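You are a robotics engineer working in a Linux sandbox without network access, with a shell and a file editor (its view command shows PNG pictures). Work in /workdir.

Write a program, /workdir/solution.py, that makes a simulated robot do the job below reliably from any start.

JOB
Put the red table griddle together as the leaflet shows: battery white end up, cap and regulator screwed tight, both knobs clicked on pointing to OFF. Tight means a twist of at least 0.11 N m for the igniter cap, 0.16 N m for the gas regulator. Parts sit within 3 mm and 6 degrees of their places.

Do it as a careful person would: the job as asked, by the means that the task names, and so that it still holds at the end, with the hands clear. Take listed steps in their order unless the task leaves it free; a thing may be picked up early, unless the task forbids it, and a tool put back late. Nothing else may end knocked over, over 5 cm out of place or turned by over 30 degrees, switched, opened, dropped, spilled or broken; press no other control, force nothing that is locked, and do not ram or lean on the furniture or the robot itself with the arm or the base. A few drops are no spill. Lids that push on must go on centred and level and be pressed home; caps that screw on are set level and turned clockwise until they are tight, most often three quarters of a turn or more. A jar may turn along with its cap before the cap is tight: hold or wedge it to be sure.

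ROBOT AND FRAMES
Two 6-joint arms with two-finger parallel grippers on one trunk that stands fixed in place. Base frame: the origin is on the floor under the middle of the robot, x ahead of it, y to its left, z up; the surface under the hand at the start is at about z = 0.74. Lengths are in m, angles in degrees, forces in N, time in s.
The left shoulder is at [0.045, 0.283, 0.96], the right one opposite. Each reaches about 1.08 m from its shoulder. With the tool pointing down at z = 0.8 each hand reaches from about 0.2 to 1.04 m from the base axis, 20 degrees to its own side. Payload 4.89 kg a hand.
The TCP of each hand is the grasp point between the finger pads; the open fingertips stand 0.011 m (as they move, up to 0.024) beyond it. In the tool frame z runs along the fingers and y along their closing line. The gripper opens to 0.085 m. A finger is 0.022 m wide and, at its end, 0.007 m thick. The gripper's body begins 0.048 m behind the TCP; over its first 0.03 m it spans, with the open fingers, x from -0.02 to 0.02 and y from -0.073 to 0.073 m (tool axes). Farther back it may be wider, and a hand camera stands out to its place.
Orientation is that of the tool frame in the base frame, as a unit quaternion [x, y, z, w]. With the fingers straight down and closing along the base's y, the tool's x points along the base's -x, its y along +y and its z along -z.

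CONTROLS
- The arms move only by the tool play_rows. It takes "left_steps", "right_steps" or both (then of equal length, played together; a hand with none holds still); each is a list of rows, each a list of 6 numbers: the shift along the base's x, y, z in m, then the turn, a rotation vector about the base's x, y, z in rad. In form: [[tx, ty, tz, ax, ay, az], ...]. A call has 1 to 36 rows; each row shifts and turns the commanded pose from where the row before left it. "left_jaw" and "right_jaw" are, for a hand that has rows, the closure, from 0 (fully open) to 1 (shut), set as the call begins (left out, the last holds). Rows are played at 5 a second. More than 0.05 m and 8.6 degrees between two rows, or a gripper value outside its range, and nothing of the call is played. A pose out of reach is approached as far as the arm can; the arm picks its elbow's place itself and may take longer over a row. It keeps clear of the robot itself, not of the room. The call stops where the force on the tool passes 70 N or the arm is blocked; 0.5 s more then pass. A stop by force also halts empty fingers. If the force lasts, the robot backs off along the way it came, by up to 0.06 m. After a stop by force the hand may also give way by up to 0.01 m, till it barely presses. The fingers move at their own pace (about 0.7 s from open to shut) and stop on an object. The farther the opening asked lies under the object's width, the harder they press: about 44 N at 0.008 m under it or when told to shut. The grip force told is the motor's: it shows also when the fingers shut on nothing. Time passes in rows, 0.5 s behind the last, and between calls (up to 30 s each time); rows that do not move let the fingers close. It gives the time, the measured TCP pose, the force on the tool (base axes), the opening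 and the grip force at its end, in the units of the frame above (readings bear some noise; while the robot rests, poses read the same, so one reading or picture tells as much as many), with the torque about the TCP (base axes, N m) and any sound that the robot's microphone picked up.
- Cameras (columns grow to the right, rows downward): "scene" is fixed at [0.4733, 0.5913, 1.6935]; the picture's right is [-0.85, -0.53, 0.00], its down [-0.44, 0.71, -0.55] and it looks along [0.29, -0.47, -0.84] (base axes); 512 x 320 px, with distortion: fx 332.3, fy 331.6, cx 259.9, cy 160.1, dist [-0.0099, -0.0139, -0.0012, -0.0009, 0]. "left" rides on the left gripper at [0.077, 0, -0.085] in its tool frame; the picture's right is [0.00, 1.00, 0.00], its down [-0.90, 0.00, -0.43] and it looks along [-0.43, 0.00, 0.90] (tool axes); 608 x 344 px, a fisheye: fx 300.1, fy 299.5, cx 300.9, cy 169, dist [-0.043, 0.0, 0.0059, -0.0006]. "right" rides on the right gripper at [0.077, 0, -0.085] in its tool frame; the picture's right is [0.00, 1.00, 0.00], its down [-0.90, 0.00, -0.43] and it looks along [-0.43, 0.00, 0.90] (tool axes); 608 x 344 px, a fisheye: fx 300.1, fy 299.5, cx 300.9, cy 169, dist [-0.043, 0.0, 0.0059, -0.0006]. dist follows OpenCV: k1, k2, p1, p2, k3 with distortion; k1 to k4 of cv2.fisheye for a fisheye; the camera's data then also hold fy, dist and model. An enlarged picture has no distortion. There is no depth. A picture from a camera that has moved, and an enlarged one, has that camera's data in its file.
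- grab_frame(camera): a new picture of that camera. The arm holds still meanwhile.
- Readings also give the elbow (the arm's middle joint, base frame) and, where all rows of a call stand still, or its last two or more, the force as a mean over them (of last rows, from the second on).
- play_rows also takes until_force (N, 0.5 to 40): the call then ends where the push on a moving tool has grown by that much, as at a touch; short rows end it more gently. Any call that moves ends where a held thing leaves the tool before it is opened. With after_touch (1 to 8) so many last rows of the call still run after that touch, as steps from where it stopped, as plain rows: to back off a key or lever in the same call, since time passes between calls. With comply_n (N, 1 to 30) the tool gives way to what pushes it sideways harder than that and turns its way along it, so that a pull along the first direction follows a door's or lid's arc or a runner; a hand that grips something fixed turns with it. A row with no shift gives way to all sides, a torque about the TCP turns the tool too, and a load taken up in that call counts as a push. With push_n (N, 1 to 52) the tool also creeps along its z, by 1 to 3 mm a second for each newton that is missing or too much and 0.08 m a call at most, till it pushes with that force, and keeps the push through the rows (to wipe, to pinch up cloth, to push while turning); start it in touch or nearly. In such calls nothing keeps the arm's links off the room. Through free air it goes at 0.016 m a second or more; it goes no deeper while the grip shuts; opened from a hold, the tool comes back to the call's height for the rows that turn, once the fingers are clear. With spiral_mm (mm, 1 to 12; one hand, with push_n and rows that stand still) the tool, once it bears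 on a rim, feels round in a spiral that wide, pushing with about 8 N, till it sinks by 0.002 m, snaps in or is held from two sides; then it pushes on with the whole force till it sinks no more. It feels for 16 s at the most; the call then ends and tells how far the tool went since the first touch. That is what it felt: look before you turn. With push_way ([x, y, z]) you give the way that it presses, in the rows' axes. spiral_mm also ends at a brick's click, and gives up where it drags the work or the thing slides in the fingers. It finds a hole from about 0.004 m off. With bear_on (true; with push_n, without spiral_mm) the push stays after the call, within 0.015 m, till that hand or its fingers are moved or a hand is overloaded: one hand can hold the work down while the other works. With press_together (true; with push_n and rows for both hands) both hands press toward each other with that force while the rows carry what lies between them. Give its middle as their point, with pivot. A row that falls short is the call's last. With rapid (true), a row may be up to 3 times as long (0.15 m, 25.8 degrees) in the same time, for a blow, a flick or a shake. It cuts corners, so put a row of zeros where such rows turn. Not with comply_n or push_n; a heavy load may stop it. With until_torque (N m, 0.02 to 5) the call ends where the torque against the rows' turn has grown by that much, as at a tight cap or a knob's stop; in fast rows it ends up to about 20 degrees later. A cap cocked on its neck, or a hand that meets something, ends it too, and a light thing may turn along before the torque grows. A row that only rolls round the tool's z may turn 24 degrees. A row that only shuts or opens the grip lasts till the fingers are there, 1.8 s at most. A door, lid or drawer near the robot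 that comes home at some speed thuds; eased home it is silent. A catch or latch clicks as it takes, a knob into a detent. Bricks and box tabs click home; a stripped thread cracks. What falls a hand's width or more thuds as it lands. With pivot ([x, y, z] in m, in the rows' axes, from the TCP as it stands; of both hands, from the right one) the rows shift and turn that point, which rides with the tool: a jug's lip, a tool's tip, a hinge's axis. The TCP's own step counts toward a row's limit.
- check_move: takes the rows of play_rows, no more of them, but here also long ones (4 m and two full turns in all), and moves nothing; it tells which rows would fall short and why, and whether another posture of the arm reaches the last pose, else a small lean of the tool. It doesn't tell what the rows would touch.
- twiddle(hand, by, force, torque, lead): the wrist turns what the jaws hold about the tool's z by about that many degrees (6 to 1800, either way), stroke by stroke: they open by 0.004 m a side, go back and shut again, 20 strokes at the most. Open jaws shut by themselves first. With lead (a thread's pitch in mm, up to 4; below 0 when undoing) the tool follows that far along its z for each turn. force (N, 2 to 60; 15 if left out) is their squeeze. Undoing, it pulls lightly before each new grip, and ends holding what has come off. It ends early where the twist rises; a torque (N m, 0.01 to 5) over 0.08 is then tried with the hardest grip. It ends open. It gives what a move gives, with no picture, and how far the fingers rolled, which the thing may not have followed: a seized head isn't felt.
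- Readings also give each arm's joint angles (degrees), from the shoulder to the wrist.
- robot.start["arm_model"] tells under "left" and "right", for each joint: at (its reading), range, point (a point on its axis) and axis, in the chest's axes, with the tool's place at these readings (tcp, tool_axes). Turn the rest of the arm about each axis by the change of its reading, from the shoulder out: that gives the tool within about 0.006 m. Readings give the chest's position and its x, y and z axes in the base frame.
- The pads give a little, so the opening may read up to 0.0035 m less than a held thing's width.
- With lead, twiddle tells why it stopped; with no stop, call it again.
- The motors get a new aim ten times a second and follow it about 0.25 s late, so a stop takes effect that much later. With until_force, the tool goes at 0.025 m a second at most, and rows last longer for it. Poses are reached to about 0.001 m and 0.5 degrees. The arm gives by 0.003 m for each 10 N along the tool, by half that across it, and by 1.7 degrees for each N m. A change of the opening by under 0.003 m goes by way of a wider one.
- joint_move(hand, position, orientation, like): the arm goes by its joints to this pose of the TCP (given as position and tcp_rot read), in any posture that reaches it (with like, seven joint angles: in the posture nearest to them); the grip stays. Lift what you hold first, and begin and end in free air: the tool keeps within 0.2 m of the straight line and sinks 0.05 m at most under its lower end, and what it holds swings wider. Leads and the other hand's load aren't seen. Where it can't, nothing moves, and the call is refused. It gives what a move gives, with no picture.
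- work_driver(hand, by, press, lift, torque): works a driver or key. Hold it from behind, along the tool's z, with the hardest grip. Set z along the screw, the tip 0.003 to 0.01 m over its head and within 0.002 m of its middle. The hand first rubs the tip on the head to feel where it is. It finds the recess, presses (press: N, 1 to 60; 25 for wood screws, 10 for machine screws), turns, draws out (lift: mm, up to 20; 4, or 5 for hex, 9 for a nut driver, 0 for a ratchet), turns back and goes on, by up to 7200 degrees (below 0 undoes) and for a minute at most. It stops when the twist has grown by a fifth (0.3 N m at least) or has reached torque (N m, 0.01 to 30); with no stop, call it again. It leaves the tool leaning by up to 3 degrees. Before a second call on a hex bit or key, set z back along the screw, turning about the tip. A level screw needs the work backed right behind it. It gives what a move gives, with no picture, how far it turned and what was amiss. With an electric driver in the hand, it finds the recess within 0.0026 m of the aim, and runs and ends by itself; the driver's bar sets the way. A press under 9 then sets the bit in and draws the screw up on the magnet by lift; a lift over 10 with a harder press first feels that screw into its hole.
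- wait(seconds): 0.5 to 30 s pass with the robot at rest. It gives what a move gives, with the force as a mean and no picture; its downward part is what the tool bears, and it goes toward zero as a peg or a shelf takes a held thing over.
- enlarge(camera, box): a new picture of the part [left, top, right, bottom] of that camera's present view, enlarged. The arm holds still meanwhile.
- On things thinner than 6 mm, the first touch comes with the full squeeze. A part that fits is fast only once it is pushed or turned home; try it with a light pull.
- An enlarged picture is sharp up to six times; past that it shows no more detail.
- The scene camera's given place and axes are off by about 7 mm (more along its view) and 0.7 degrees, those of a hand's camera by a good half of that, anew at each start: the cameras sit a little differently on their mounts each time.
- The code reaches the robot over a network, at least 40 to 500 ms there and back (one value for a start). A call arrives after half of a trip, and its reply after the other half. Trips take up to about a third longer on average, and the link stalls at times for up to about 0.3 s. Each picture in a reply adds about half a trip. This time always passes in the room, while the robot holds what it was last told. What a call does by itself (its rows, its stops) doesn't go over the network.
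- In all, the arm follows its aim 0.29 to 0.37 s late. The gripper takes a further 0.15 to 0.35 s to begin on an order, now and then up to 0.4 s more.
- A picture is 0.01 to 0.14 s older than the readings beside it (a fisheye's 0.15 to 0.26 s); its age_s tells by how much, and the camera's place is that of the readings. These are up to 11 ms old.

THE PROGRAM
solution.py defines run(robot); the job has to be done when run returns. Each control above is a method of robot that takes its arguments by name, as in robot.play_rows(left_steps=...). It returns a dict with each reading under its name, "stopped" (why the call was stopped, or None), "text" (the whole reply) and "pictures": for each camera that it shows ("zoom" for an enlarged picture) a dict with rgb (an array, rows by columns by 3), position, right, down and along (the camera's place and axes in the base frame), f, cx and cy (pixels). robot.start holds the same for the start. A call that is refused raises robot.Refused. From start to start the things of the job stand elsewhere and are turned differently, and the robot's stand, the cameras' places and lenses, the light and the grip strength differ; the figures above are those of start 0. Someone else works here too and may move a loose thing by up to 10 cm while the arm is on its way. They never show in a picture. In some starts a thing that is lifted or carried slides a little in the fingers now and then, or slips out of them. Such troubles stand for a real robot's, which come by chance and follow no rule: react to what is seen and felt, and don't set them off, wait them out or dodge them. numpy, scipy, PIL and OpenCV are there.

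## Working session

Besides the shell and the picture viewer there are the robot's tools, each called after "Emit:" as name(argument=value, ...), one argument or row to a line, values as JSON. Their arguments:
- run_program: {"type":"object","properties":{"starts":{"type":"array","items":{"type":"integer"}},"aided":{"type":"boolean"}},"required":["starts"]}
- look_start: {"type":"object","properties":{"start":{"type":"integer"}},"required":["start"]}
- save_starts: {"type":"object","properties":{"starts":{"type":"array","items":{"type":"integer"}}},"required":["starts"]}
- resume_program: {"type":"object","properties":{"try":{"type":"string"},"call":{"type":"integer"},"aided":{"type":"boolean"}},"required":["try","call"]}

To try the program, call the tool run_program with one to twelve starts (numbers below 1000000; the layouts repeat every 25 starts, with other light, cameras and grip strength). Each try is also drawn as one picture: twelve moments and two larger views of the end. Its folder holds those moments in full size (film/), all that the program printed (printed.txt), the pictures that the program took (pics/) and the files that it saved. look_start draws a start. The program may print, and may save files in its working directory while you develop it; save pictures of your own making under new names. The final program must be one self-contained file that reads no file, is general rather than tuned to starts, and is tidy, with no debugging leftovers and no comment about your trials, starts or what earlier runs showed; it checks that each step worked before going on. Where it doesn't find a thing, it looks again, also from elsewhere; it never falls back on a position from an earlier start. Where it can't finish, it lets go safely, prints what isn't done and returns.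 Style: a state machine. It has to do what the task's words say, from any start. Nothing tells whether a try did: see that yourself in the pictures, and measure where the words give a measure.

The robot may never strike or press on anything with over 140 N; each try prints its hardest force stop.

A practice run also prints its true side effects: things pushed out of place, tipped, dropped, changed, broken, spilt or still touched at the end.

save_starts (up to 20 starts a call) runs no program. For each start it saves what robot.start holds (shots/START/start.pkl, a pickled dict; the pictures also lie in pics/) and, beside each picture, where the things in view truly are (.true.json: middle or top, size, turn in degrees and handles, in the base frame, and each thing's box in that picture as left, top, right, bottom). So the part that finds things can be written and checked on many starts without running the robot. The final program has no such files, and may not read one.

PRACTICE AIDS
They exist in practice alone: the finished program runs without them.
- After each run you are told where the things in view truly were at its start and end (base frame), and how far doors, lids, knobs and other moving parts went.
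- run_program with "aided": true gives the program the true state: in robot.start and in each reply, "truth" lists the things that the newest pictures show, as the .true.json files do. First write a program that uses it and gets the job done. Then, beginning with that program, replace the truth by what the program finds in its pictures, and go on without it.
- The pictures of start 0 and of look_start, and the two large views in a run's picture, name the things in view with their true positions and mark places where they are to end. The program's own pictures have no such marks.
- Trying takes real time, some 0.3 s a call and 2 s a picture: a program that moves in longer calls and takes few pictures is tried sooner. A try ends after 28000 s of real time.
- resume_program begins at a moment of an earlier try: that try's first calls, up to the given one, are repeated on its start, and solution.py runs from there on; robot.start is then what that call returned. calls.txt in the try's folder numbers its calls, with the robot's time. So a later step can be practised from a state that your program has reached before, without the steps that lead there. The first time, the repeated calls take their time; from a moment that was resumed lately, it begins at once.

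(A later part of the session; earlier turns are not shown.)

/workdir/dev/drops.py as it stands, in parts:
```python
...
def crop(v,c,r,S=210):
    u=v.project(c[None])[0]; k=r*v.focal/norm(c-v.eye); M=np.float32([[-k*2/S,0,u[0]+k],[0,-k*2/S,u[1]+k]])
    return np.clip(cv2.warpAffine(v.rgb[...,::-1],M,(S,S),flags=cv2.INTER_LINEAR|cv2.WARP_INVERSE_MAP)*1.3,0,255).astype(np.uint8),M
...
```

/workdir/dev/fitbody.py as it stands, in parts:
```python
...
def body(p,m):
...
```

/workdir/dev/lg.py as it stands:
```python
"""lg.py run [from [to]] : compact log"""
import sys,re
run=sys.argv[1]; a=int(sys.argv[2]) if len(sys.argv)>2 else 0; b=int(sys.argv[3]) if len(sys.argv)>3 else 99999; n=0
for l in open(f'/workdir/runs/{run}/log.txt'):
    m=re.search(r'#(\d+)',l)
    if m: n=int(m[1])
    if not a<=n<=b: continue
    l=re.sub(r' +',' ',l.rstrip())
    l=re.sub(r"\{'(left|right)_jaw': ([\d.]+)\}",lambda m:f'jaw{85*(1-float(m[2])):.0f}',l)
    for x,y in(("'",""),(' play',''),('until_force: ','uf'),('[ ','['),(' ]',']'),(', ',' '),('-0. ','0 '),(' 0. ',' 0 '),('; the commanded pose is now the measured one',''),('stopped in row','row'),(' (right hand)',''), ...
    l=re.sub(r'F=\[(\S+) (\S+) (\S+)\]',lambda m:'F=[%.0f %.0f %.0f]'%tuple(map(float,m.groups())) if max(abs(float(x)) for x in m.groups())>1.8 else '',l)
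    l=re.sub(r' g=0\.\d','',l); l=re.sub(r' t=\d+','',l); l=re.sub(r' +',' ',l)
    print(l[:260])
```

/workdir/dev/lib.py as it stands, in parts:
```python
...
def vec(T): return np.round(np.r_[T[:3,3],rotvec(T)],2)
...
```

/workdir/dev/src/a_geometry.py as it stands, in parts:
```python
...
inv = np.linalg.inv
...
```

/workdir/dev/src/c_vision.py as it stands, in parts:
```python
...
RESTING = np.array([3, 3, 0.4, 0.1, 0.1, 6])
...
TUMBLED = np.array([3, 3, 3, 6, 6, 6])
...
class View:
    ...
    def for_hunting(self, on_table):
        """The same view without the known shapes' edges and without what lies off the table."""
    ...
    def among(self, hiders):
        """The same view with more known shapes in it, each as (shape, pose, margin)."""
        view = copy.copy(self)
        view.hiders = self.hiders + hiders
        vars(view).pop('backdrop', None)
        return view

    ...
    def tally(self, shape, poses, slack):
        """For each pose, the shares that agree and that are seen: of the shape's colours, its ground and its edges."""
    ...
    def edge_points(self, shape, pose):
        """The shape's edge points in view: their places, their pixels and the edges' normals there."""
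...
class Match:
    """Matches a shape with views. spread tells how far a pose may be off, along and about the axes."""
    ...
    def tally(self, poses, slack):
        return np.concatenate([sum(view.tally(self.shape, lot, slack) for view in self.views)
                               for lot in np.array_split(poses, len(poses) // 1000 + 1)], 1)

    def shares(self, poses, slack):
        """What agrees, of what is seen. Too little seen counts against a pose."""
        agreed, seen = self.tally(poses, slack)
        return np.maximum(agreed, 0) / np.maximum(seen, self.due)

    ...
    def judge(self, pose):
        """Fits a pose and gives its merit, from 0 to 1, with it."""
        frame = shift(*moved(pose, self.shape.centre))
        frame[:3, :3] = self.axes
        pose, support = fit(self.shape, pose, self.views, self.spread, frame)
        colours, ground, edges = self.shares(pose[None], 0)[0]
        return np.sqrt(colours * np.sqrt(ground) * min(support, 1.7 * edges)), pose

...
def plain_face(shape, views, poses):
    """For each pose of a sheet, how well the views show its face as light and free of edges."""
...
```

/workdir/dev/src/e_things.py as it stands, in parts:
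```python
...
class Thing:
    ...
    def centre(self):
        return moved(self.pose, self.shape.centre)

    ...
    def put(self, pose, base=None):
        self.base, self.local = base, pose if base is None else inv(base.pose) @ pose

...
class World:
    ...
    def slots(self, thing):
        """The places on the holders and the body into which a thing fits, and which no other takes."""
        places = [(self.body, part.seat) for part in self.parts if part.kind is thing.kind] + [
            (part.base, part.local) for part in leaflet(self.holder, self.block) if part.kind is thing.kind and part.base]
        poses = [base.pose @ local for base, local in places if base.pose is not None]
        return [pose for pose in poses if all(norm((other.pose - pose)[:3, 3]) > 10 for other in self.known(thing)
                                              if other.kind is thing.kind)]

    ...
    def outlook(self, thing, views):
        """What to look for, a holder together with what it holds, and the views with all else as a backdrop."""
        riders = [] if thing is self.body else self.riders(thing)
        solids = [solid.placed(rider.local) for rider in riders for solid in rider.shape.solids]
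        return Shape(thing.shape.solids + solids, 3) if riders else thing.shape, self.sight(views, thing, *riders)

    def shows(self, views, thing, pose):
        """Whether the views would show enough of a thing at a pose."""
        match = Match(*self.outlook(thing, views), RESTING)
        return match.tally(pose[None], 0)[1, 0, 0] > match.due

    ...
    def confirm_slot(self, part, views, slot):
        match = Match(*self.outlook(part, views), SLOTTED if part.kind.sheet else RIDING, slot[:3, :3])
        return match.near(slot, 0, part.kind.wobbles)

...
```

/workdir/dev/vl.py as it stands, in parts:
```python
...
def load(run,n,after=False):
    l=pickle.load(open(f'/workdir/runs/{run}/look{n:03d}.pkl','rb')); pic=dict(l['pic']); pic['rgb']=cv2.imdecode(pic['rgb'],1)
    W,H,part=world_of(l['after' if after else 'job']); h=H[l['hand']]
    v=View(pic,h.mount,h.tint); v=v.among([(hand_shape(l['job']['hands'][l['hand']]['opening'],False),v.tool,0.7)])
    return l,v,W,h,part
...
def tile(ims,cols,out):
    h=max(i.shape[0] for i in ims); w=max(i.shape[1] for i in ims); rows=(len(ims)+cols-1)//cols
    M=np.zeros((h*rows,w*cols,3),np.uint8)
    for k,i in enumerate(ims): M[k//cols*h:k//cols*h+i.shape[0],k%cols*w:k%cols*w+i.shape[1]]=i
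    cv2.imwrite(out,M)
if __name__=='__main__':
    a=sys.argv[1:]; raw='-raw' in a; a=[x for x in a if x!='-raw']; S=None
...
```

```bash
cd /workdir/dev; python lg.py 029_start80 36 68 | cut -c1-220; echo =====; python lg.py 029_start77 47 122 | cut -c1-200
```

```text
 #36 l n=3 jaw7 p=[945.3 340.2 899.4] w=6.9
 #37 l n=1 jaw23 p=[945.3 340.2 899.4] w=22.5
 #38 l n=2 jaw0 p=[945.3 340.2 899.4] w=0.1 g=22.3
DROPPED long guard [953. 368. 899.]
!!! TROUBLE the long guard is not in the fingers as it should be
RECOVER #38 long guard
 #39 l n=1 jaw10 p=[945.3 340.2 899.4] w=10.1
 #40 l n=2 p=[945.9 338.7 923.9] w=10.1
LOOK_AROUND #40 long guard
 #41 l n=11 jaw85 p=[937.6 397.2 899.9] w=85.1
 #42 look l
 #43 l n=15 jaw85 p=[974.1 381.1 903.4] w=85.1
 #44 look l
 #45 l n=15 jaw85 p=[961.6 318.2 901.5] w=85.1
 #46 look l
 confirm cooking plate m=0.76 d=[-0.7 0.7 0 0. 0 0.] at [729. 437. 740.] 1.2s
 confirm guard block m=0.56 d=[-0.7 -0.1 0.1 0 0 0.2] at [920. 411. 740.] 1.5s
 huntT long guard m=0.90 at [977. 383. 759.] up [-0.94 0.11 0.32] 16.5s
CHOOSE #46 long guard
APPROACH #46 long guard
 #47 l n=11 jaw60 p=[973.1 383.4 844.4] w=60.5
 #48 look l
 confirm long guard m=0.62 d=[-8.5 1.4 -25. -10.2 1.2 3.5] at [1020. 356. 751.] 0.5s
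 plan DRAG [l w0+20.0 c0.3 lean5 hd-0 at[975. 383. 789.]] -> [l w0+20.0 c6.8 lean25 hd0 at[965. 225. 769.]] 15.5s
APPROACH #48 long guard
 plan DRAG [l w0+20.0 c0.6 lean10 hd-0 at[993. 365. 789.]] -> [l w0+20.0 c11.9 lean30 hd1 at[983. 625. 768.]] 23.7s
DRAG #48 long guard
 #49 l n=1 jaw0 p=[992. 364.9 845.6] w=0.0 g=22.6
 #50 l n=10 {uf4} p=[992.2 365.8 796.4] w=0.0 g=22.6
 #51 l n=11 {uf3} p=[992.2 364.9 774.1] w=0.0 g=22.5
 #52 l n=33 {push_n: 5 } p=[991.8 493. 765.3] F=[0 -3 5] w=0.0 g=23.1 [M=[-0.07 0.04 0.03]]
 #53 l n=33 {push_n: 5 } p=[991.5 622.5 765.4] F=[1 -2 2] w=0.0 g=22.8 [M=[-0.06 0.01 0.03]]
 #54 l n=1 jaw10 p=[991.4 623.5 765.8] F=[-2 0 5] w=10.2
 #55 l n=7 p=[983.3 620.9 869.] w=10.2
LOOK_AROUND #55 long guard
 #56 l n=11 jaw85 p=[978.9 575.1 898.6] w=85.0
 #57 look l
 #58 l n=15 jaw85 p=[995.8 634.2 907.] w=85.0
 #59 look l
 #60 l n=15 jaw85 p=[944. 655. 895.2] w=85.0
 #61 look l
 huntT long guard m=0.33 at [938. 526. 843.] up [0.33 0.94 0.11] 8.7s
 huntT long guard m=0.89 at [1054. 346. 742.] up [-1. 0 0.] 15.9s
CHOOSE #61 long guard
LOOK_AROUND #61 long guard
 #62 l n=7 jaw85 p=[1001.1 387.1 891.4] w=85.0
 #63 look l
 #64 l n=15 jaw85 p=[1036.6 369.7 906.3] w=85.0
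 #65 look l
 #66 l n=15 jaw85 p=[1008.9 308.4 896.4] w=85.0
 #67 look l
 confirm guard block m=0.87 d=[-6.6 1.5 -0.3 0 0 4.6] at [913. 414. 740.] 1.5s
 huntT long guard m=0.96 at [1056. 345. 742.] up [-1. 0 -0.] 6.0s
CHOOSE #67 long guard
APPROACH #67 long guard
!!! TROUBLE no way to take the long guard
 plan none 43.1s
RECOVER #67 long guard
 #68 l n=1 jaw85 p=[1008.9 308.6 896.6] w=85.0
=====
 #47 l n=3 jaw7 p=[927.2 281. 897.1] w=6.7
 #48 l n=1 jaw23 p=[927.2 281. 897.] w=23.0
 #49 l n=2 jaw0 p=[927.2 281. 897.1] w=0.1 g=29.1
DROPPED long guard [942. 353. 898.]
!!! TROUBLE the long guard is not in the fingers as it should be
RECOVER #49 long guard
 #50 l n=1 jaw10 p=[927.2 281. 897.1] w=9.9
 #51 l n=2 p=[928.1 281.6 922.8] w=9.9
LOOK_AROUND #51 long guard
 #52 l n=2 jaw85 p=[928.4 213.1 901.9] w=85.0
 #53 look l
 #54 l n=15 jaw85 p=[958.5 280.2 902.6] w=85.0
 #55 look l
 #56 l n=15 jaw85 p=[901.7 291.4 901.6] w=85.0
 #57 look l
 confirm cooking plate m=0.61 d=[0.7 1.1 0 0 0 0.] at [733. 465. 740.] 1.4s
 confirm guard block m=0.79 d=[-0.1 -0.4 0.2 0 0. 0.1] at [918. 366. 740.] 2.0s
 huntT long guard m=0.81 at [944. 314. 785.] up [0 0 -1.] 17.5s
 huntT long guard m=0.82 at [944. 314. 785.] up [0. 0 -1.] 13.0s
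CHOOSE #57 long guard
LOOK_AROUND #57 long guard
 #58 l n=2 jaw85 p=[916.8 350.2 900.9] w=85.0
 #59 look l
 #60 l n=15 jaw85 p=[971.3 333.5 901.3] w=85.0
 #61 look l
 #62 l n=15 jaw85 p=[941.3 270.1 901.2] w=85.0
 #63 look l
 confirm cooking plate m=0.66 d=[-0.3 -0.3 0.1 0 0 -0.1] at [733. 464. 740.] 1.8s
 confirm guard block m=0.85 d=[-0.5 0.3 0.2 0 0 -0.1] at [917. 366. 740.] 0.8s
 huntT long guard m=0.73 at [945. 305. 787.] up [0.01 0.01 -1.] 7.4s
CHOOSE #63 long guard
APPROACH #63 long guard
 #64 l n=2 jaw60 p=[943.4 304. 876.] w=60.0
 #65 look l
 confirm long guard m=0.95 d=[0.2 0 0 0 0 0.1] at [945. 305. 813.] 0.3s
 plan SEAT [l w3+20 c2.3 lean1 hd-82 at[945. 305. 825.]] -> [l w3+9 c1.9 lean0 hd-88 at[903. 121. 837.]] 0.9s
APPROACH #65 long guard
 plan SEAT [l w3+20 c2.3 lean1 hd-82 at[945. 305. 825.]] -> [l w3+9 c1.9 lean0 hd-88 at[903. 121. 837.]] 0.2s
GRASP #65 long guard
 #66 l n=1 jaw23 p=[944.9 305.3 875.1] w=23.1
 #67 l n=11 {uf6} p=[944.4 304.3 825.1] w=23.1
 #68 look l
 confirm long guard m=0.96 d=[-0.2 0 0 0 0 0.1] at [945. 305. 813.] 0.3s
 #69 l n=1 jaw0 p=[944.4 304.3 825.2] w=3.0 g=31.0
CARRY #69 long guard
 #70 l n=12 p=[902.1 119.9 899.1] w=3.0 g=31.2
AIM #70 long guard
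 #71 look l
 confirm body m=0.89 d=[-0.3 0.3 -0.2 0 0 -0.] at [808. 84. 740.] 0.3s
 confirm long guard m=0.93 d=[-0.1 -0.3 -0.9 -0.7 0 -0.] at [902. 121. 834.] 0.2s
SEAT #71 long guard
 #72 l n=1 p=[901.5 121.4 898.4] w=3.0 g=30.8
 #73 l n=6 {uf6} p=[903.3 120.7 868.7] w=3.0 g=31.4
 #74 l n=1 p=[901.8 120.7 867.7] w=3.0 g=31.5
 #75 l n=16 {uf2.5} p=[901.7 120.8 863.2] w=3.0 g=31.1 ["row 5: the force on the tool changed by as much as was asked; the commanded pose now lies on the rows line as far along as th"]
 leverage [34. 33. -0.] F [-0.5 0.1 -0.9]
 #76 l n=6 {push_n: 2.5 } p=[902.5 120.6 862.7] F=[1 -1 3] w=3.0 g=31.2 [M=[0.27 -0.01 0.01]]
 leverage [-29. 345. 0.] F [0.6 -1.1 3.1]
 #77 l n=6 {push_n: 2.5 } p=[901.4 119.5 862.5] w=3.0 g=30.7 [M=[0.2 -0.04 -0.04]]
 leverage [26. 206. -0.] F [0.2 -0.1 0.9]
 #78 l n=6 {push_n: 2.5 } p=[901.8 117.8 862.2] F=[1 -0 2] w=3.0 g=31.2 [M=[0.28 0.01 0.0]]
 leverage [-84. 295. 0.] F [1.1 -0.3 2.2]
 #79 l n=6 {push_n: 2.5 } p=[902.8 118. 862.3] F=[0 -1 3] w=3.0 g=30.8 [M=[0.16 0.05 -0.02]]
 leverage [-68. 241. 0.] F [0.3 -1.3 2.7]
 #80 l n=6 {push_n: 2.5 } p=[900.8 117.2 862.5] w=3.0 g=30.9 [M=[0.2 0.03 -0.02]]
 leverage [-71. 224. 0.] F [0.6 -0.4 0.8]
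 #81 l n=6 {push_n: 2.5 } p=[902.1 114.3 861.2] w=3.0 g=31.7 [M=[-0.03 0.0 0.01]]
 leverage [13. 75. -0.] F [-0.2 -1.7 1.2]
 #82 l n=6 {push_n: 2.5 } p=[902.9 114.5 861.4] F=[-0 -4 1] w=3.0 g=31.4 [M=[-0.07 0.02 0.07]]
 leverage [-6. 220. 0.] F [-0.2 -4.5 1.1]
 #83 l n=6 {push_n: 2.5 } p=[900.8 114.3 860.8] F=[1 -2 2] w=3.2 g=30.7 [M=[0.05 -0.06 -0.1]]
 leverage [18. 173. -0.] F [0.6 -2.1 2.4]
 #84 l n=6 {push_n: 2.5 } p=[902.1 112.3 857.9] w=2.8 g=30.7 [M=[-0.01 0.01 0.01]]
 #85 l n=11 {uf2.5} p=[902. 112.1 840.5] w=2.8 g=30.9 ["row 10: the force on the tool changed by as much as was asked; the commanded pose now lies on the rows line as far along as t"]
RELEASE #85 long guard
 #86 l n=1 jaw13 p=[902. 112.2 840.6] w=12.6
 #87 l n=2 p=[902.2 112.3 856.6] w=12.6
 #88 l n=1 jaw60 p=[902.3 112.1 884.8] w=59.8
CHECK #88 long guard
 #89 l n=4 jaw85 p=[877.3 112. 879.6] w=85.1
 #90 look l
 confirm body m=0.87 d=[0.3 -0.2 0.1 0 0 -0.1] at [808. 84. 740.] 0.4s
 confirm long guard m=0.92 d=[0.1 -0.5 -0.1 0 -0.6 0.2] at [903. 120. 774.] 0.2s
CHOOSE #90 long guard
APPROACH #90 short guard
 #91 l n=8 jaw60 p=[918.4 365.7 858.] w=60.0
 #92 look l
 confirm guard block m=0.83 d=[-0.7 -0.6 -0.2 0 0 0.] at [917. 365. 740.] 0.8s
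 confirm short guard m=0.98 d=[0. 0 0. 0 1. -0.] at [917. 365. 746.] 0.2s
 plan SEAT [l w3+20 c1.1 lean0 hd-80 at[917. 366. 810.]] -> [l w3+9 c0.9 lean0 hd1 at[811. -62. 837.]] 1.5s
APPROACH #92 short guard
 plan SEAT [l w3+20 c1.1 lean0 hd-80 at[917. 365. 809.]] -> [l w3+9 c0.9 lean0 hd1 at[811. -62. 837.]] 0.2s
GRASP #92 short guard
 #93 l n=1 jaw23 p=[915.6 364.4 858.4] w=23.2
 #94 l n=10 {uf6} p=[916.7 365.1 809.9] w=23.2
 #95 look l
 confirm short guard m=0.98 d=[0. -0.3 0 0. 1.4 0.] at [917. 365. 746.] 0.2s
 #96 l n=1 jaw0 p=[916.7 365. 810.] w=2.5 g=30.6
CARRY #96 short guard
 #97 l n=23 p=[809.8 -63.7 902.2] w=2.5 g=30.3
AIM #97 short guard
 #98 look l
 confirm body m=0.93 d=[0.8 0.2 0 0 0 0.1] at [809. 84. 740.] 0.3s
 confirm short guard m=0.95 d=[-0.1 0.2 0.4 -0.2 0.2 -0.] at [811. -63. 839.] 0.3s
SKEW [0.16 1.36 0.]
SEAT #98 short guard
 #99 l n=1 p=[810.4 -63. 902.6] w=2.5 g=30.4
 #100 l n=8 {uf6} p=[809.6 -62.3 866.1] w=2.5 g=30.4
 #101 l n=16 {uf2.5} p=[808.5 -61.6 859.6] w=2.5 g=30.7 ["row 6: the force on the tool changed by as much as was asked; the commanded pose now lies on the rows line as far along as th"]
 leverage [-6. -62. 0.] F [-0.1 0.2 0.7]
 #102 l n=6 {push_n: 2.5 } p=[809.3 -61.4 859.7] F=[1 0 3] w=2.5 g=30.9 [M=[-0.03 0.18 0.03]]
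 leverage [-232. -33. 0.] F [0.7 0.1 2.8]
 #103 l n=6 {push_n: 2.5 } p=[810.2 -62.6 858.2] w=2.5 g=30.9 [M=[0.01 -0.03 -0.01]]
 leverage [-65. -72. 0.] F [1.5 1.3 0.2]
 #104 l n=6 {push_n: 2.5 } p=[812. -62.2 853.1] w=2.5 g=31.2 [M=[-0.05 0.03 -0.01]]
 #105 l n=10 {uf2.5} p=[811.8 -61.4 838.2] w=2.5 g=31.1 ["row 10: the force on the tool changed by as much as was asked; the commanded pose now lies on the rows line as far along as t"]
RELEASE #105 short guard
 #106 l n=1 jaw13 p=[811.5 -61.4 838.1] w=12.5
 #107 l n=2 p=[811.3 -61.3 855.1] w=12.5
 #108 l n=1 jaw60 p=[810.7 -60.8 883.4] w=60.8
CHECK #108 short guard
 #109 l n=4 jaw85 p=[810.6 -37. 877.6] w=85.0
 #110 look l
 confirm body m=0.93 d=[0. -0.2 -0.2 0 0. -0.] at [809. 84. 740.] 0.4s
 confirm short guard m=0.91 d=[-0.1 -0.5 0 0 -2.6 -0.] at [813. -62. 774.] 0.3s
CHOOSE #110 short guard
APPROACH #110 short guard slide guard block
 #111 l n=15 jaw60 p=[877.4 357.6 858.4] w=60.4
 #112 look l
 confirm guard block m=0.96 d=[0.1 0.3 0.2 0 0 0.] at [917. 365. 740.] 0.2s
 confirm short guard m=0.99 d=[-0.5 -0.1 0 0 -0.1 0.] at [877. 358. 746.] 0.1s
 plan SLIDE [l w3+20 c1.1 lean0 hd-80 at[878. 358. 809.]] -> [l w3+9 c1.1 lean0 hd-80 at[930. 368. 809.]] 0.9s
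APPROACH #112 short guard slide guard block
 plan SLIDE [l w3+20 c1.1 lean0 hd-80 at[878. 358. 809.]] -> [l w3+9 c1.1 lean0 hd-80 at[931. 369. 809.]] 0.1s
GRASP #112 short guard slide guard block
 #113 l n=1 jaw23 p=[877.2 357.6 858.8] w=23.2
 #114 l n=10 {uf6} p=[877.2 357.6 809.9] w=23.2
 #115 look l
 confirm short guard m=0.98 d=[-0.4 -0.2 0 0 0 -0.1] at [877. 358. 746.] 0.2s
 #116 l n=1 jaw0 p=[877.2 357.7 809.8] w=2.9 g=31.0
SLIDE #116 short guard slide guard block
 #117 l n=11 {uf35} p=[929.7 368.2 809.9] F=[-2 -0 3] w=2.9 g=30.7
 #118 l n=1 jaw13 p=[930.1 367.5 809.1] w=13.0
 #119 l n=2 p=[930.2 367.3 828.5] w=13.0
 #120 l n=1 jaw60 p=[929.9 366.4 856.9] w=60.2
 #121 look l
 confirm guard block m=0.93 d=[-1.7 -0.2 -0.2 0 0. -0.1] at [968. 375. 740.] 0.3s
CHOOSE #121 short guard slide guard block
APPROACH #121 short guard
 #122 l n=1 jaw60 p=[928.1 368.4 859.] w=60.2
```

```bash
cd /workdir/dev; python lg.py 029_start77 128 200 | grep -v "jaw85\|look l" | cut -c1-200
```

```text
 #128 l n=6 p=[916.7 357.1 897.8] w=2.5 g=30.9
 #129 l n=3 jaw7 p=[887. 322.2 897.4] w=6.2
 #130 l n=1 jaw23 p=[887.1 322.2 897.3] w=23.2
 #131 l n=2 jaw0 p=[887.1 322.2 897.3] w=0.2 g=26.4
DROPPED short guard [917. 358. 898.]
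!!! TROUBLE the short guard is not in the fingers as it should be
RECOVER #131 short guard
 #132 l n=1 jaw10 p=[887.1 322.2 897.3] w=10.1
 #133 l n=2 p=[886.3 321.3 922.1] w=10.1
LOOK_AROUND #133 short guard
 confirm body m=0.84 d=[-1.3 0.2 0.3 0 0. 0.1] at [807. 84. 740.] 2.0s
 confirm cooking plate m=0.78 d=[-0.4 -0.6 0.1 0 0 0.4] at [733. 464. 740.] 1.5s
 confirm guard block m=0.97 d=[-0.2 0.4 0.1 0 0 -0.1] at [968. 376. 740.] 0.4s
 huntT short guard m=1.01 at [869. 365. 742.] up [-1. 0 0.] 17.2s
CHOOSE #139 short guard
APPROACH #139 short guard
 #140 l n=11 jaw60 p=[868.8 364. 847.9] w=60.5
 confirm short guard m=0.90 d=[0.2 0.4 -0.1 0.1 0 -0.] at [895. 369. 741.] 0.1s
 plan DRAG [l w0+20.0 c0.0 lean0 hd-0 at[869. 365. 771.]] -> [l w0+20.0 c4.5 lean0 hd0 at[859. 348. 771.]] 7.4s
APPROACH #141 short guard
 plan DRAG [l w0+20.0 c0.0 lean0 hd0 at[869. 365. 771.]] -> [l w0+20.0 c4.5 lean0 hd0 at[859. 348. 771.]] 6.1s
DRAG #141 short guard
 #142 l n=1 jaw0 p=[868.8 364. 847.4] w=0.1 g=25.2
 #143 l n=14 {uf4} p=[869.2 363.6 778.7] w=0.1 g=24.9
 #144 l n=11 {uf3} p=[869. 364.3 766.7] w=0.1 g=25.9 ["row 9: the force on the tool changed by as much as was asked; the commanded pose now lies on the rows line as far along as th"]
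 #145 l n=6 {push_n: 5 } p=[858.8 347. 766.6] F=[1 1 4] w=0.1 g=25.9 [M=[0.04 0.03 -0.02]]
 #146 l n=1 jaw10 p=[858.5 346.7 767.1] w=9.8
 #147 l n=7 p=[857.4 345.7 868.3] w=9.8
LOOK_AROUND #147 short guard
 confirm body m=0.86 d=[-0.1 -0.1 0.1 0 0 -0.1] at [807. 84. 740.] 1.0s
 confirm cooking plate m=0.80 d=[1. 0.2 0.3 0 0 -0.3] at [734. 464. 740.] 1.4s
 confirm guard block m=0.97 d=[0.1 -0.4 -0.1 0 0 0.] at [968. 375. 740.] 0.6s
 huntT short guard m=0.99 at [861. 346. 742.] up [-1. 0 -0.] 5.4s
CHOOSE #153 short guard
APPROACH #153 short guard
 #154 l n=18 jaw60 p=[859. 344.8 846.] w=60.0
 confirm short guard m=0.92 d=[0.1 -0.2 0.2 0 0 0.] at [835. 341. 741.] 0.2s
 plan DRAG [l w0+20.0 c0.0 lean0 hd0 at[861. 346. 771.]] -> [l w0+20.0 c4.0 lean0 hd-0 at[851. 329. 771.]] 6.6s
APPROACH #155 short guard
 plan DRAG [l w0+20.0 c0.0 lean0 hd0 at[861. 346. 771.]] -> [l w0+20.0 c4.0 lean0 hd-0 at[851. 328. 771.]] 7.2s
DRAG #155 short guard
 #156 l n=1 jaw0 p=[859.9 345.5 845.6] w=0.0 g=27.7
 #157 l n=14 {uf4} p=[859.9 345.4 780.8] w=0.0 g=28.4
 #158 l n=12 {uf3} p=[859.9 344.9 767.] w=0.0 g=25.8 ["row 10: the force on the tool changed by as much as was asked; the commanded pose now lies on the rows line as far along as t"]
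 #159 l n=6 {push_n: 5 } p=[850.6 328.3 766.8] F=[1 1 4] w=0.0 g=25.4 [M=[0.04 -0.01 0.01]]
 #160 l n=1 jaw10 p=[850.5 327.9 767.3] w=9.9
 #161 l n=7 p=[851.2 328.4 866.9] w=9.9
LOOK_AROUND #161 short guard
 confirm body m=0.86 d=[0.2 0 -0.2 0 0 -0.] at [807. 84. 740.] 0.9s
 confirm cooking plate m=0.78 d=[0 -0.2 0.1 0 0 -0.] at [734. 464. 741.] 0.9s
 confirm guard block m=0.97 d=[0. 0 -0.2 0 0 -0.] at [968. 375. 740.] 0.4s
 huntT short guard m=0.97 at [852. 328. 742.] up [-1. 0 -0.] 6.2s
CHOOSE #167 short guard
APPROACH #167 short guard
 #168 l n=11 jaw60 p=[851. 327.8 846.1] w=60.2
 confirm short guard m=0.92 d=[0.1 -0.2 0 0 0 0.] at [827. 323. 741.] 0.2s
 plan DRAG [l w0+20.0 c0.0 lean0 hd-0 at[852. 328. 771.]] -> [l w0+20.0 c3.7 lean0 hd-0 at[852. 308. 771.]] 8.4s
APPROACH #169 short guard
 plan DRAG [l w0+20.0 c0.0 lean0 hd-0 at[852. 328. 771.]] -> [l w0+20.0 c3.7 lean0 hd-0 at[852. 308. 771.]] 6.7s
DRAG #169 short guard
 #170 l n=1 jaw0 p=[851.5 327. 845.9] w=0.1 g=26.4
 #171 l n=14 {uf4} p=[851.5 326.6 781.1] w=0.1 g=26.8
 #172 l n=12 {uf3} p=[851.1 326.8 766.7] w=0.1 g=26.1 ["row 9: the force on the tool changed by as much as was asked; the commanded pose now lies on the rows line as far along as th"]
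 #173 l n=6 {push_n: 5 } p=[851.7 308.5 766.9] F=[-1 1 5] w=0.1 g=26.0 [M=[0.02 0.05 0.01]]
 #174 l n=1 jaw10 p=[851.6 308.1 767.4] w=9.7
 #175 l n=7 p=[851.6 307.3 865.8] w=9.7
LOOK_AROUND #175 short guard
 confirm body m=0.86 d=[-0.3 0.1 0.3 0 0. -0.] at [807. 84. 740.] 0.8s
 confirm cooking plate m=0.78 d=[0. 0.2 0.2 0 0 -0.1] at [734. 464. 741.] 1.4s
 confirm guard block m=0.97 d=[0.1 0.1 0.1 0 0 0.] at [968. 375. 740.] 0.5s
 huntT short guard m=0.99 at [853. 303. 742.] up [-1. 0 -0.] 5.3s
CHOOSE #181 short guard
APPROACH #181 short guard
 #182 l n=20 jaw60 p=[852.7 302.6 846.5] w=60.0
 confirm short guard m=0.90 d=[0.1 0.1 0 -0.1 0 0.] at [828. 299. 742.] 0.1s
 plan DRAG [l w0+20.0 c0.0 lean0 hd-0 at[853. 303. 771.]] -> [l w0+20.0 c3.8 lean0 hd-0 at[873. 303. 771.]] 8.5s
APPROACH #183 short guard
 plan DRAG [l w0+20.0 c0.0 lean0 hd-0 at[853. 304. 771.]] -> [l w0+20.0 c3.8 lean0 hd-0 at[873. 304. 771.]] 10.6s
DRAG #183 short guard
 #184 l n=1 jaw0 p=[852.8 302.5 845.9] w=0.0 g=29.1
 #185 l n=14 {uf4} p=[851.9 303.7 778.7] w=0.0 g=29.2
 #186 l n=11 {uf3} p=[852.8 303.1 766.9] w=0.0 g=25.7 ["row 9: the force on the tool changed by as much as was asked; the commanded pose now lies on the rows line as far along as th"]
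 #187 l n=6 {push_n: 5 } p=[872.2 302.9 766.8] F=[-1 -1 6] w=0.0 g=26.0 [M=[-0.02 0.06 0.01]]
 #188 l n=1 jaw10 p=[872.1 302.9 767.3] w=9.9
 #189 l n=7 p=[872. 303. 868.5] w=9.9
LOOK_AROUND #189 short guard
 confirm body m=0.82 d=[0.4 -0.1 -0.2 0 0 -0.] at [808. 84. 740.] 1.6s
 confirm cooking plate m=0.79 d=[0.2 0 0.1 0 0 0.1] at [734. 464. 741.] 1.0s
 confirm guard block m=0.98 d=[0.2 -0.1 0 0 0 -0.] at [968. 375. 740.] 0.4s
 huntT short guard m=1.01 at [872. 309. 742.] up [-1. 0 -0.] 6.3s
CHOOSE #195 short guard
APPROACH #195 short guard
 #196 l n=20 jaw60 p=[871. 307.6 846.8] w=60.2
 confirm short guard m=0.89 d=[0.2 -0.2 -0.3 0 0. 0.] at [846. 305. 742.] 0.2s
 plan DRAG [l w0+20.0 c0.0 lean0 hd-0 at[872. 309. 771.]] -> [l w0+20.0 c3.6 lean0 hd-0 at[853. 304. 771.]] 8.1s
APPROACH #197 short guard
 plan DRAG [l w0+20.0 c0.0 lean0 hd0 at[872. 309. 771.]] -> [l w0+20.0 c3.6 lean0 hd-0 at[852. 304. 771.]] 7.5s
DRAG #197 short guard
 #198 l n=1 jaw0 p=[871.1 309. 846.6] w=0.1 g=25.7
 #199 l n=14 {uf4} p=[872. 308.3 778.5] w=0.1 g=25.7
 #200 l n=11 {uf3} p=[871.2 308.5 766.8] w=0.1 g=26.4 ["row 9: the force on the tool changed by as much as was asked; the commanded pose now lies on the rows line as far along as th"]
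```

```bash
cd /workdir/dev; export OMP_NUM_THREADS=1; python vl.py 029_start75 54 56 58 62 029_start80 44 48 65 029_start78 62 -s 0.72; python -c "
import cv2; print(cv2.imread('/workdir/pics/v.png').shape)"
```

```text
(1314, 1314, 3)
```

View /workdir/pics/v.png

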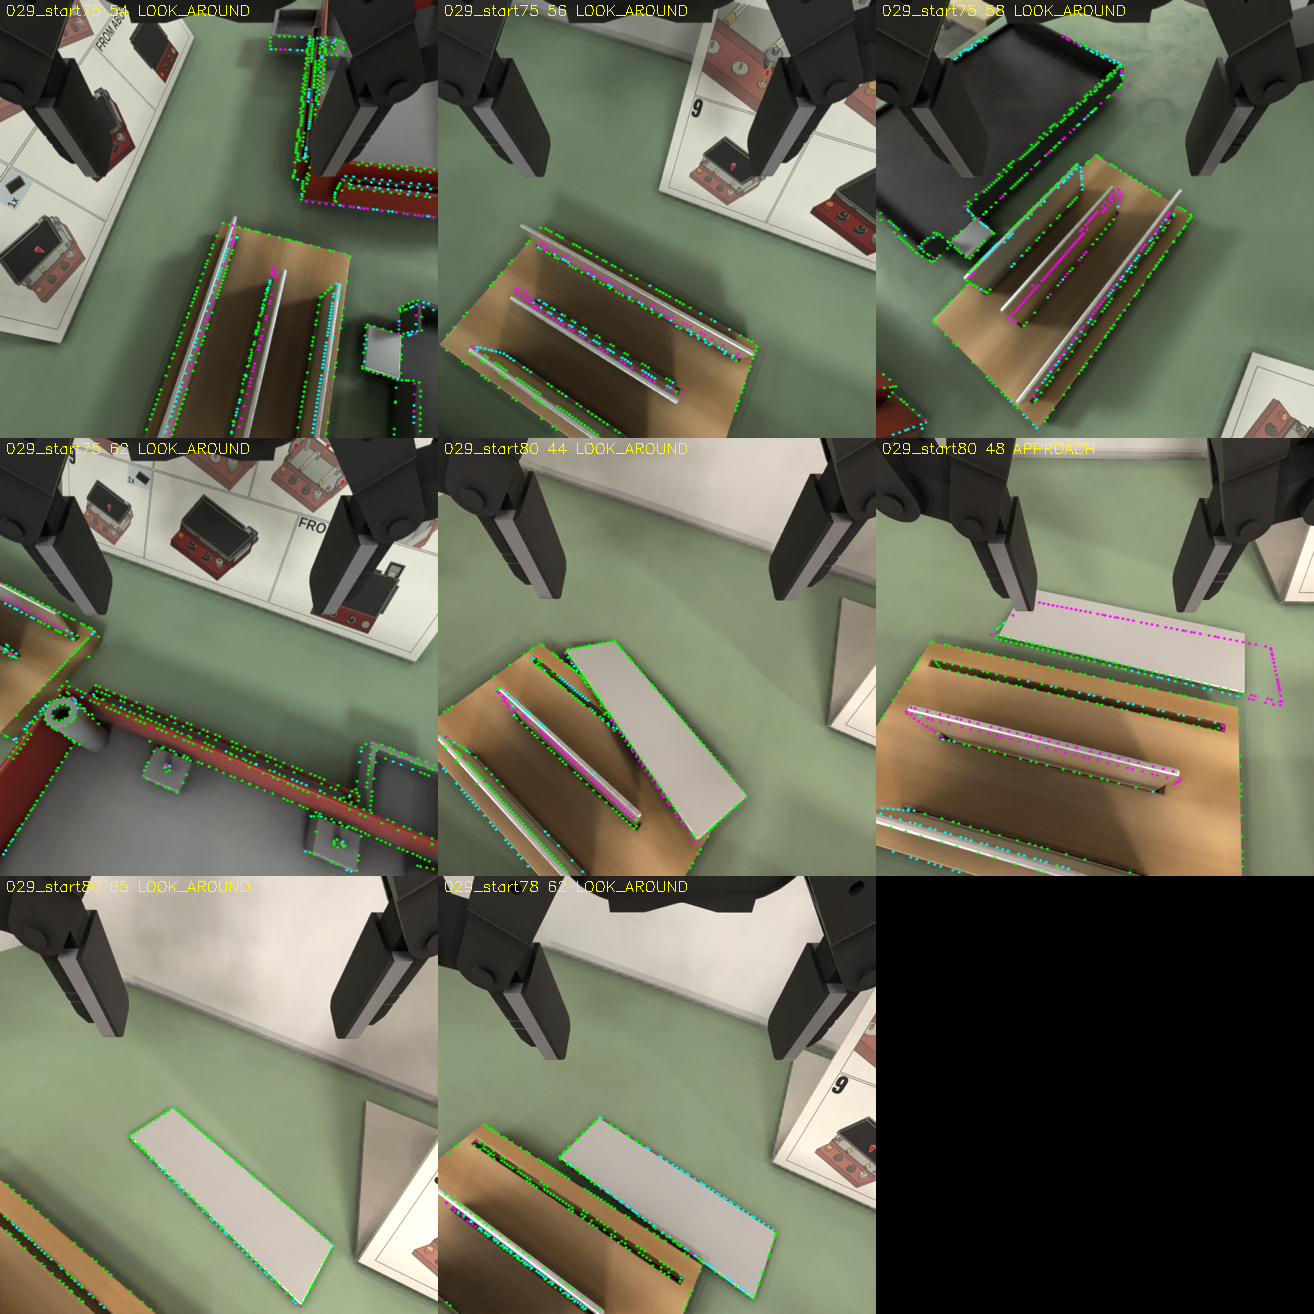

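```bash
cd /workdir/dev; export OMP_NUM_THREADS=1; cat > t27.py <<'E'
from vl import *
from vl import _R
from drops import crop
def get(run,ns,k):
    L=[load(run,n) for n in ns]; l,_,W,h,_=load(run,ns[-1],True); return W,W.parts[k],[x[1] for x in L]
if __name__=='__main__':
  W,p,views=get('029_start75',[54,56,58],7); print(W.table.round().tolist()); p.put(None)
  for slot in W.slots(p):
    m,T=W.confirm_slot(p,views,slot); M=Match(*W.outlook(p,views),RESTING)
    print(slot[:3,3].round(),round(m,2),vec(inv(slot)@T),M.shares(T[None],0).round(2),M.tally(T[None],0)[1].round(2),M.due,W.shows(views,p,slot))
  ims=[]
  for ns in ([60,62,64],[66,68,70],[72,74,76]):
    W,p,views=get('029_start75',ns,7); T=p.pose
    shape,vs=W.outlook(p,views); vs=[v.for_hunting(W.on_table) for v in vs]; M=Match(shape,vs,TUMBLED)
    print(p.centre.round(),M.judge(T)[0].round(2),M.shares(T[None],0).round(2),M.tally(T[None],0)[1].round(2),plain_face(shape,vs,T[None]))
    for v in views:
        im,A=crop(v,p.centre,130,330); Mi=cv2.invertAffineTransform(A)
        for u in v.among([(W.body.shape,W.body.pose,1)]).edge_points(p.shape,T)[1][::3]: cv2.circle(im,tuple(((Mi@np.r_[u,1])*16).astype(int)),12,(255,0,255),-1,cv2.LINE_AA,4)
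        ims.append(im)
  tile(ims,3,'/workdir/pics/v.png')
E
python t27.py
```

```text
[[1282.0, 442.0], [1276.0, 650.0], [1143.0, 762.0], [998.0, 776.0], [972.0, 768.0], [747.0, 696.0], [624.0, 657.0], [601.0, 650.0], [596.0, 648.0], [593.0, 635.0], [593.0, 550.0], [593.0, 544.0], [591.0, -264.0], [593.0, -395.0], [601.0, -400.0], [612.0, -402.0], [752.0, -403.0], [781.0, -403.0], [972.0, -402.0], [1239.0, -401.0], [1255.0, -397.0], [1263.0, -393.0], [1271.0, -388.0]]
[902. 115. 774.] 0.83 [ 0.46  1.91 10.62  6.77  4.67 -0.17] [[0.9  0.76 0.71]] [[0.84 0.7  0.59]] 0.55 True
[947. 363. 746.] 0.82 [ 0.05 -0.07  0.16  0.08 -2.46 -0.01] [[0.7  0.96 0.8 ]] [[2.46 2.6  1.92]] 0.55 True
[813. 181. 761.] 0.79 [[0.78 0.84 0.79]] [[1.34 0.54 0.57]] [1.]
[866. 129. 753.] 0.76 [[0.8  0.77 0.73]] [[0.9  0.45 0.91]] [1.]
[871.  37. 758.] 0.72 [[0.75 0.9  0.54]] [[1.9  0.51 1.19]] [1.]
```

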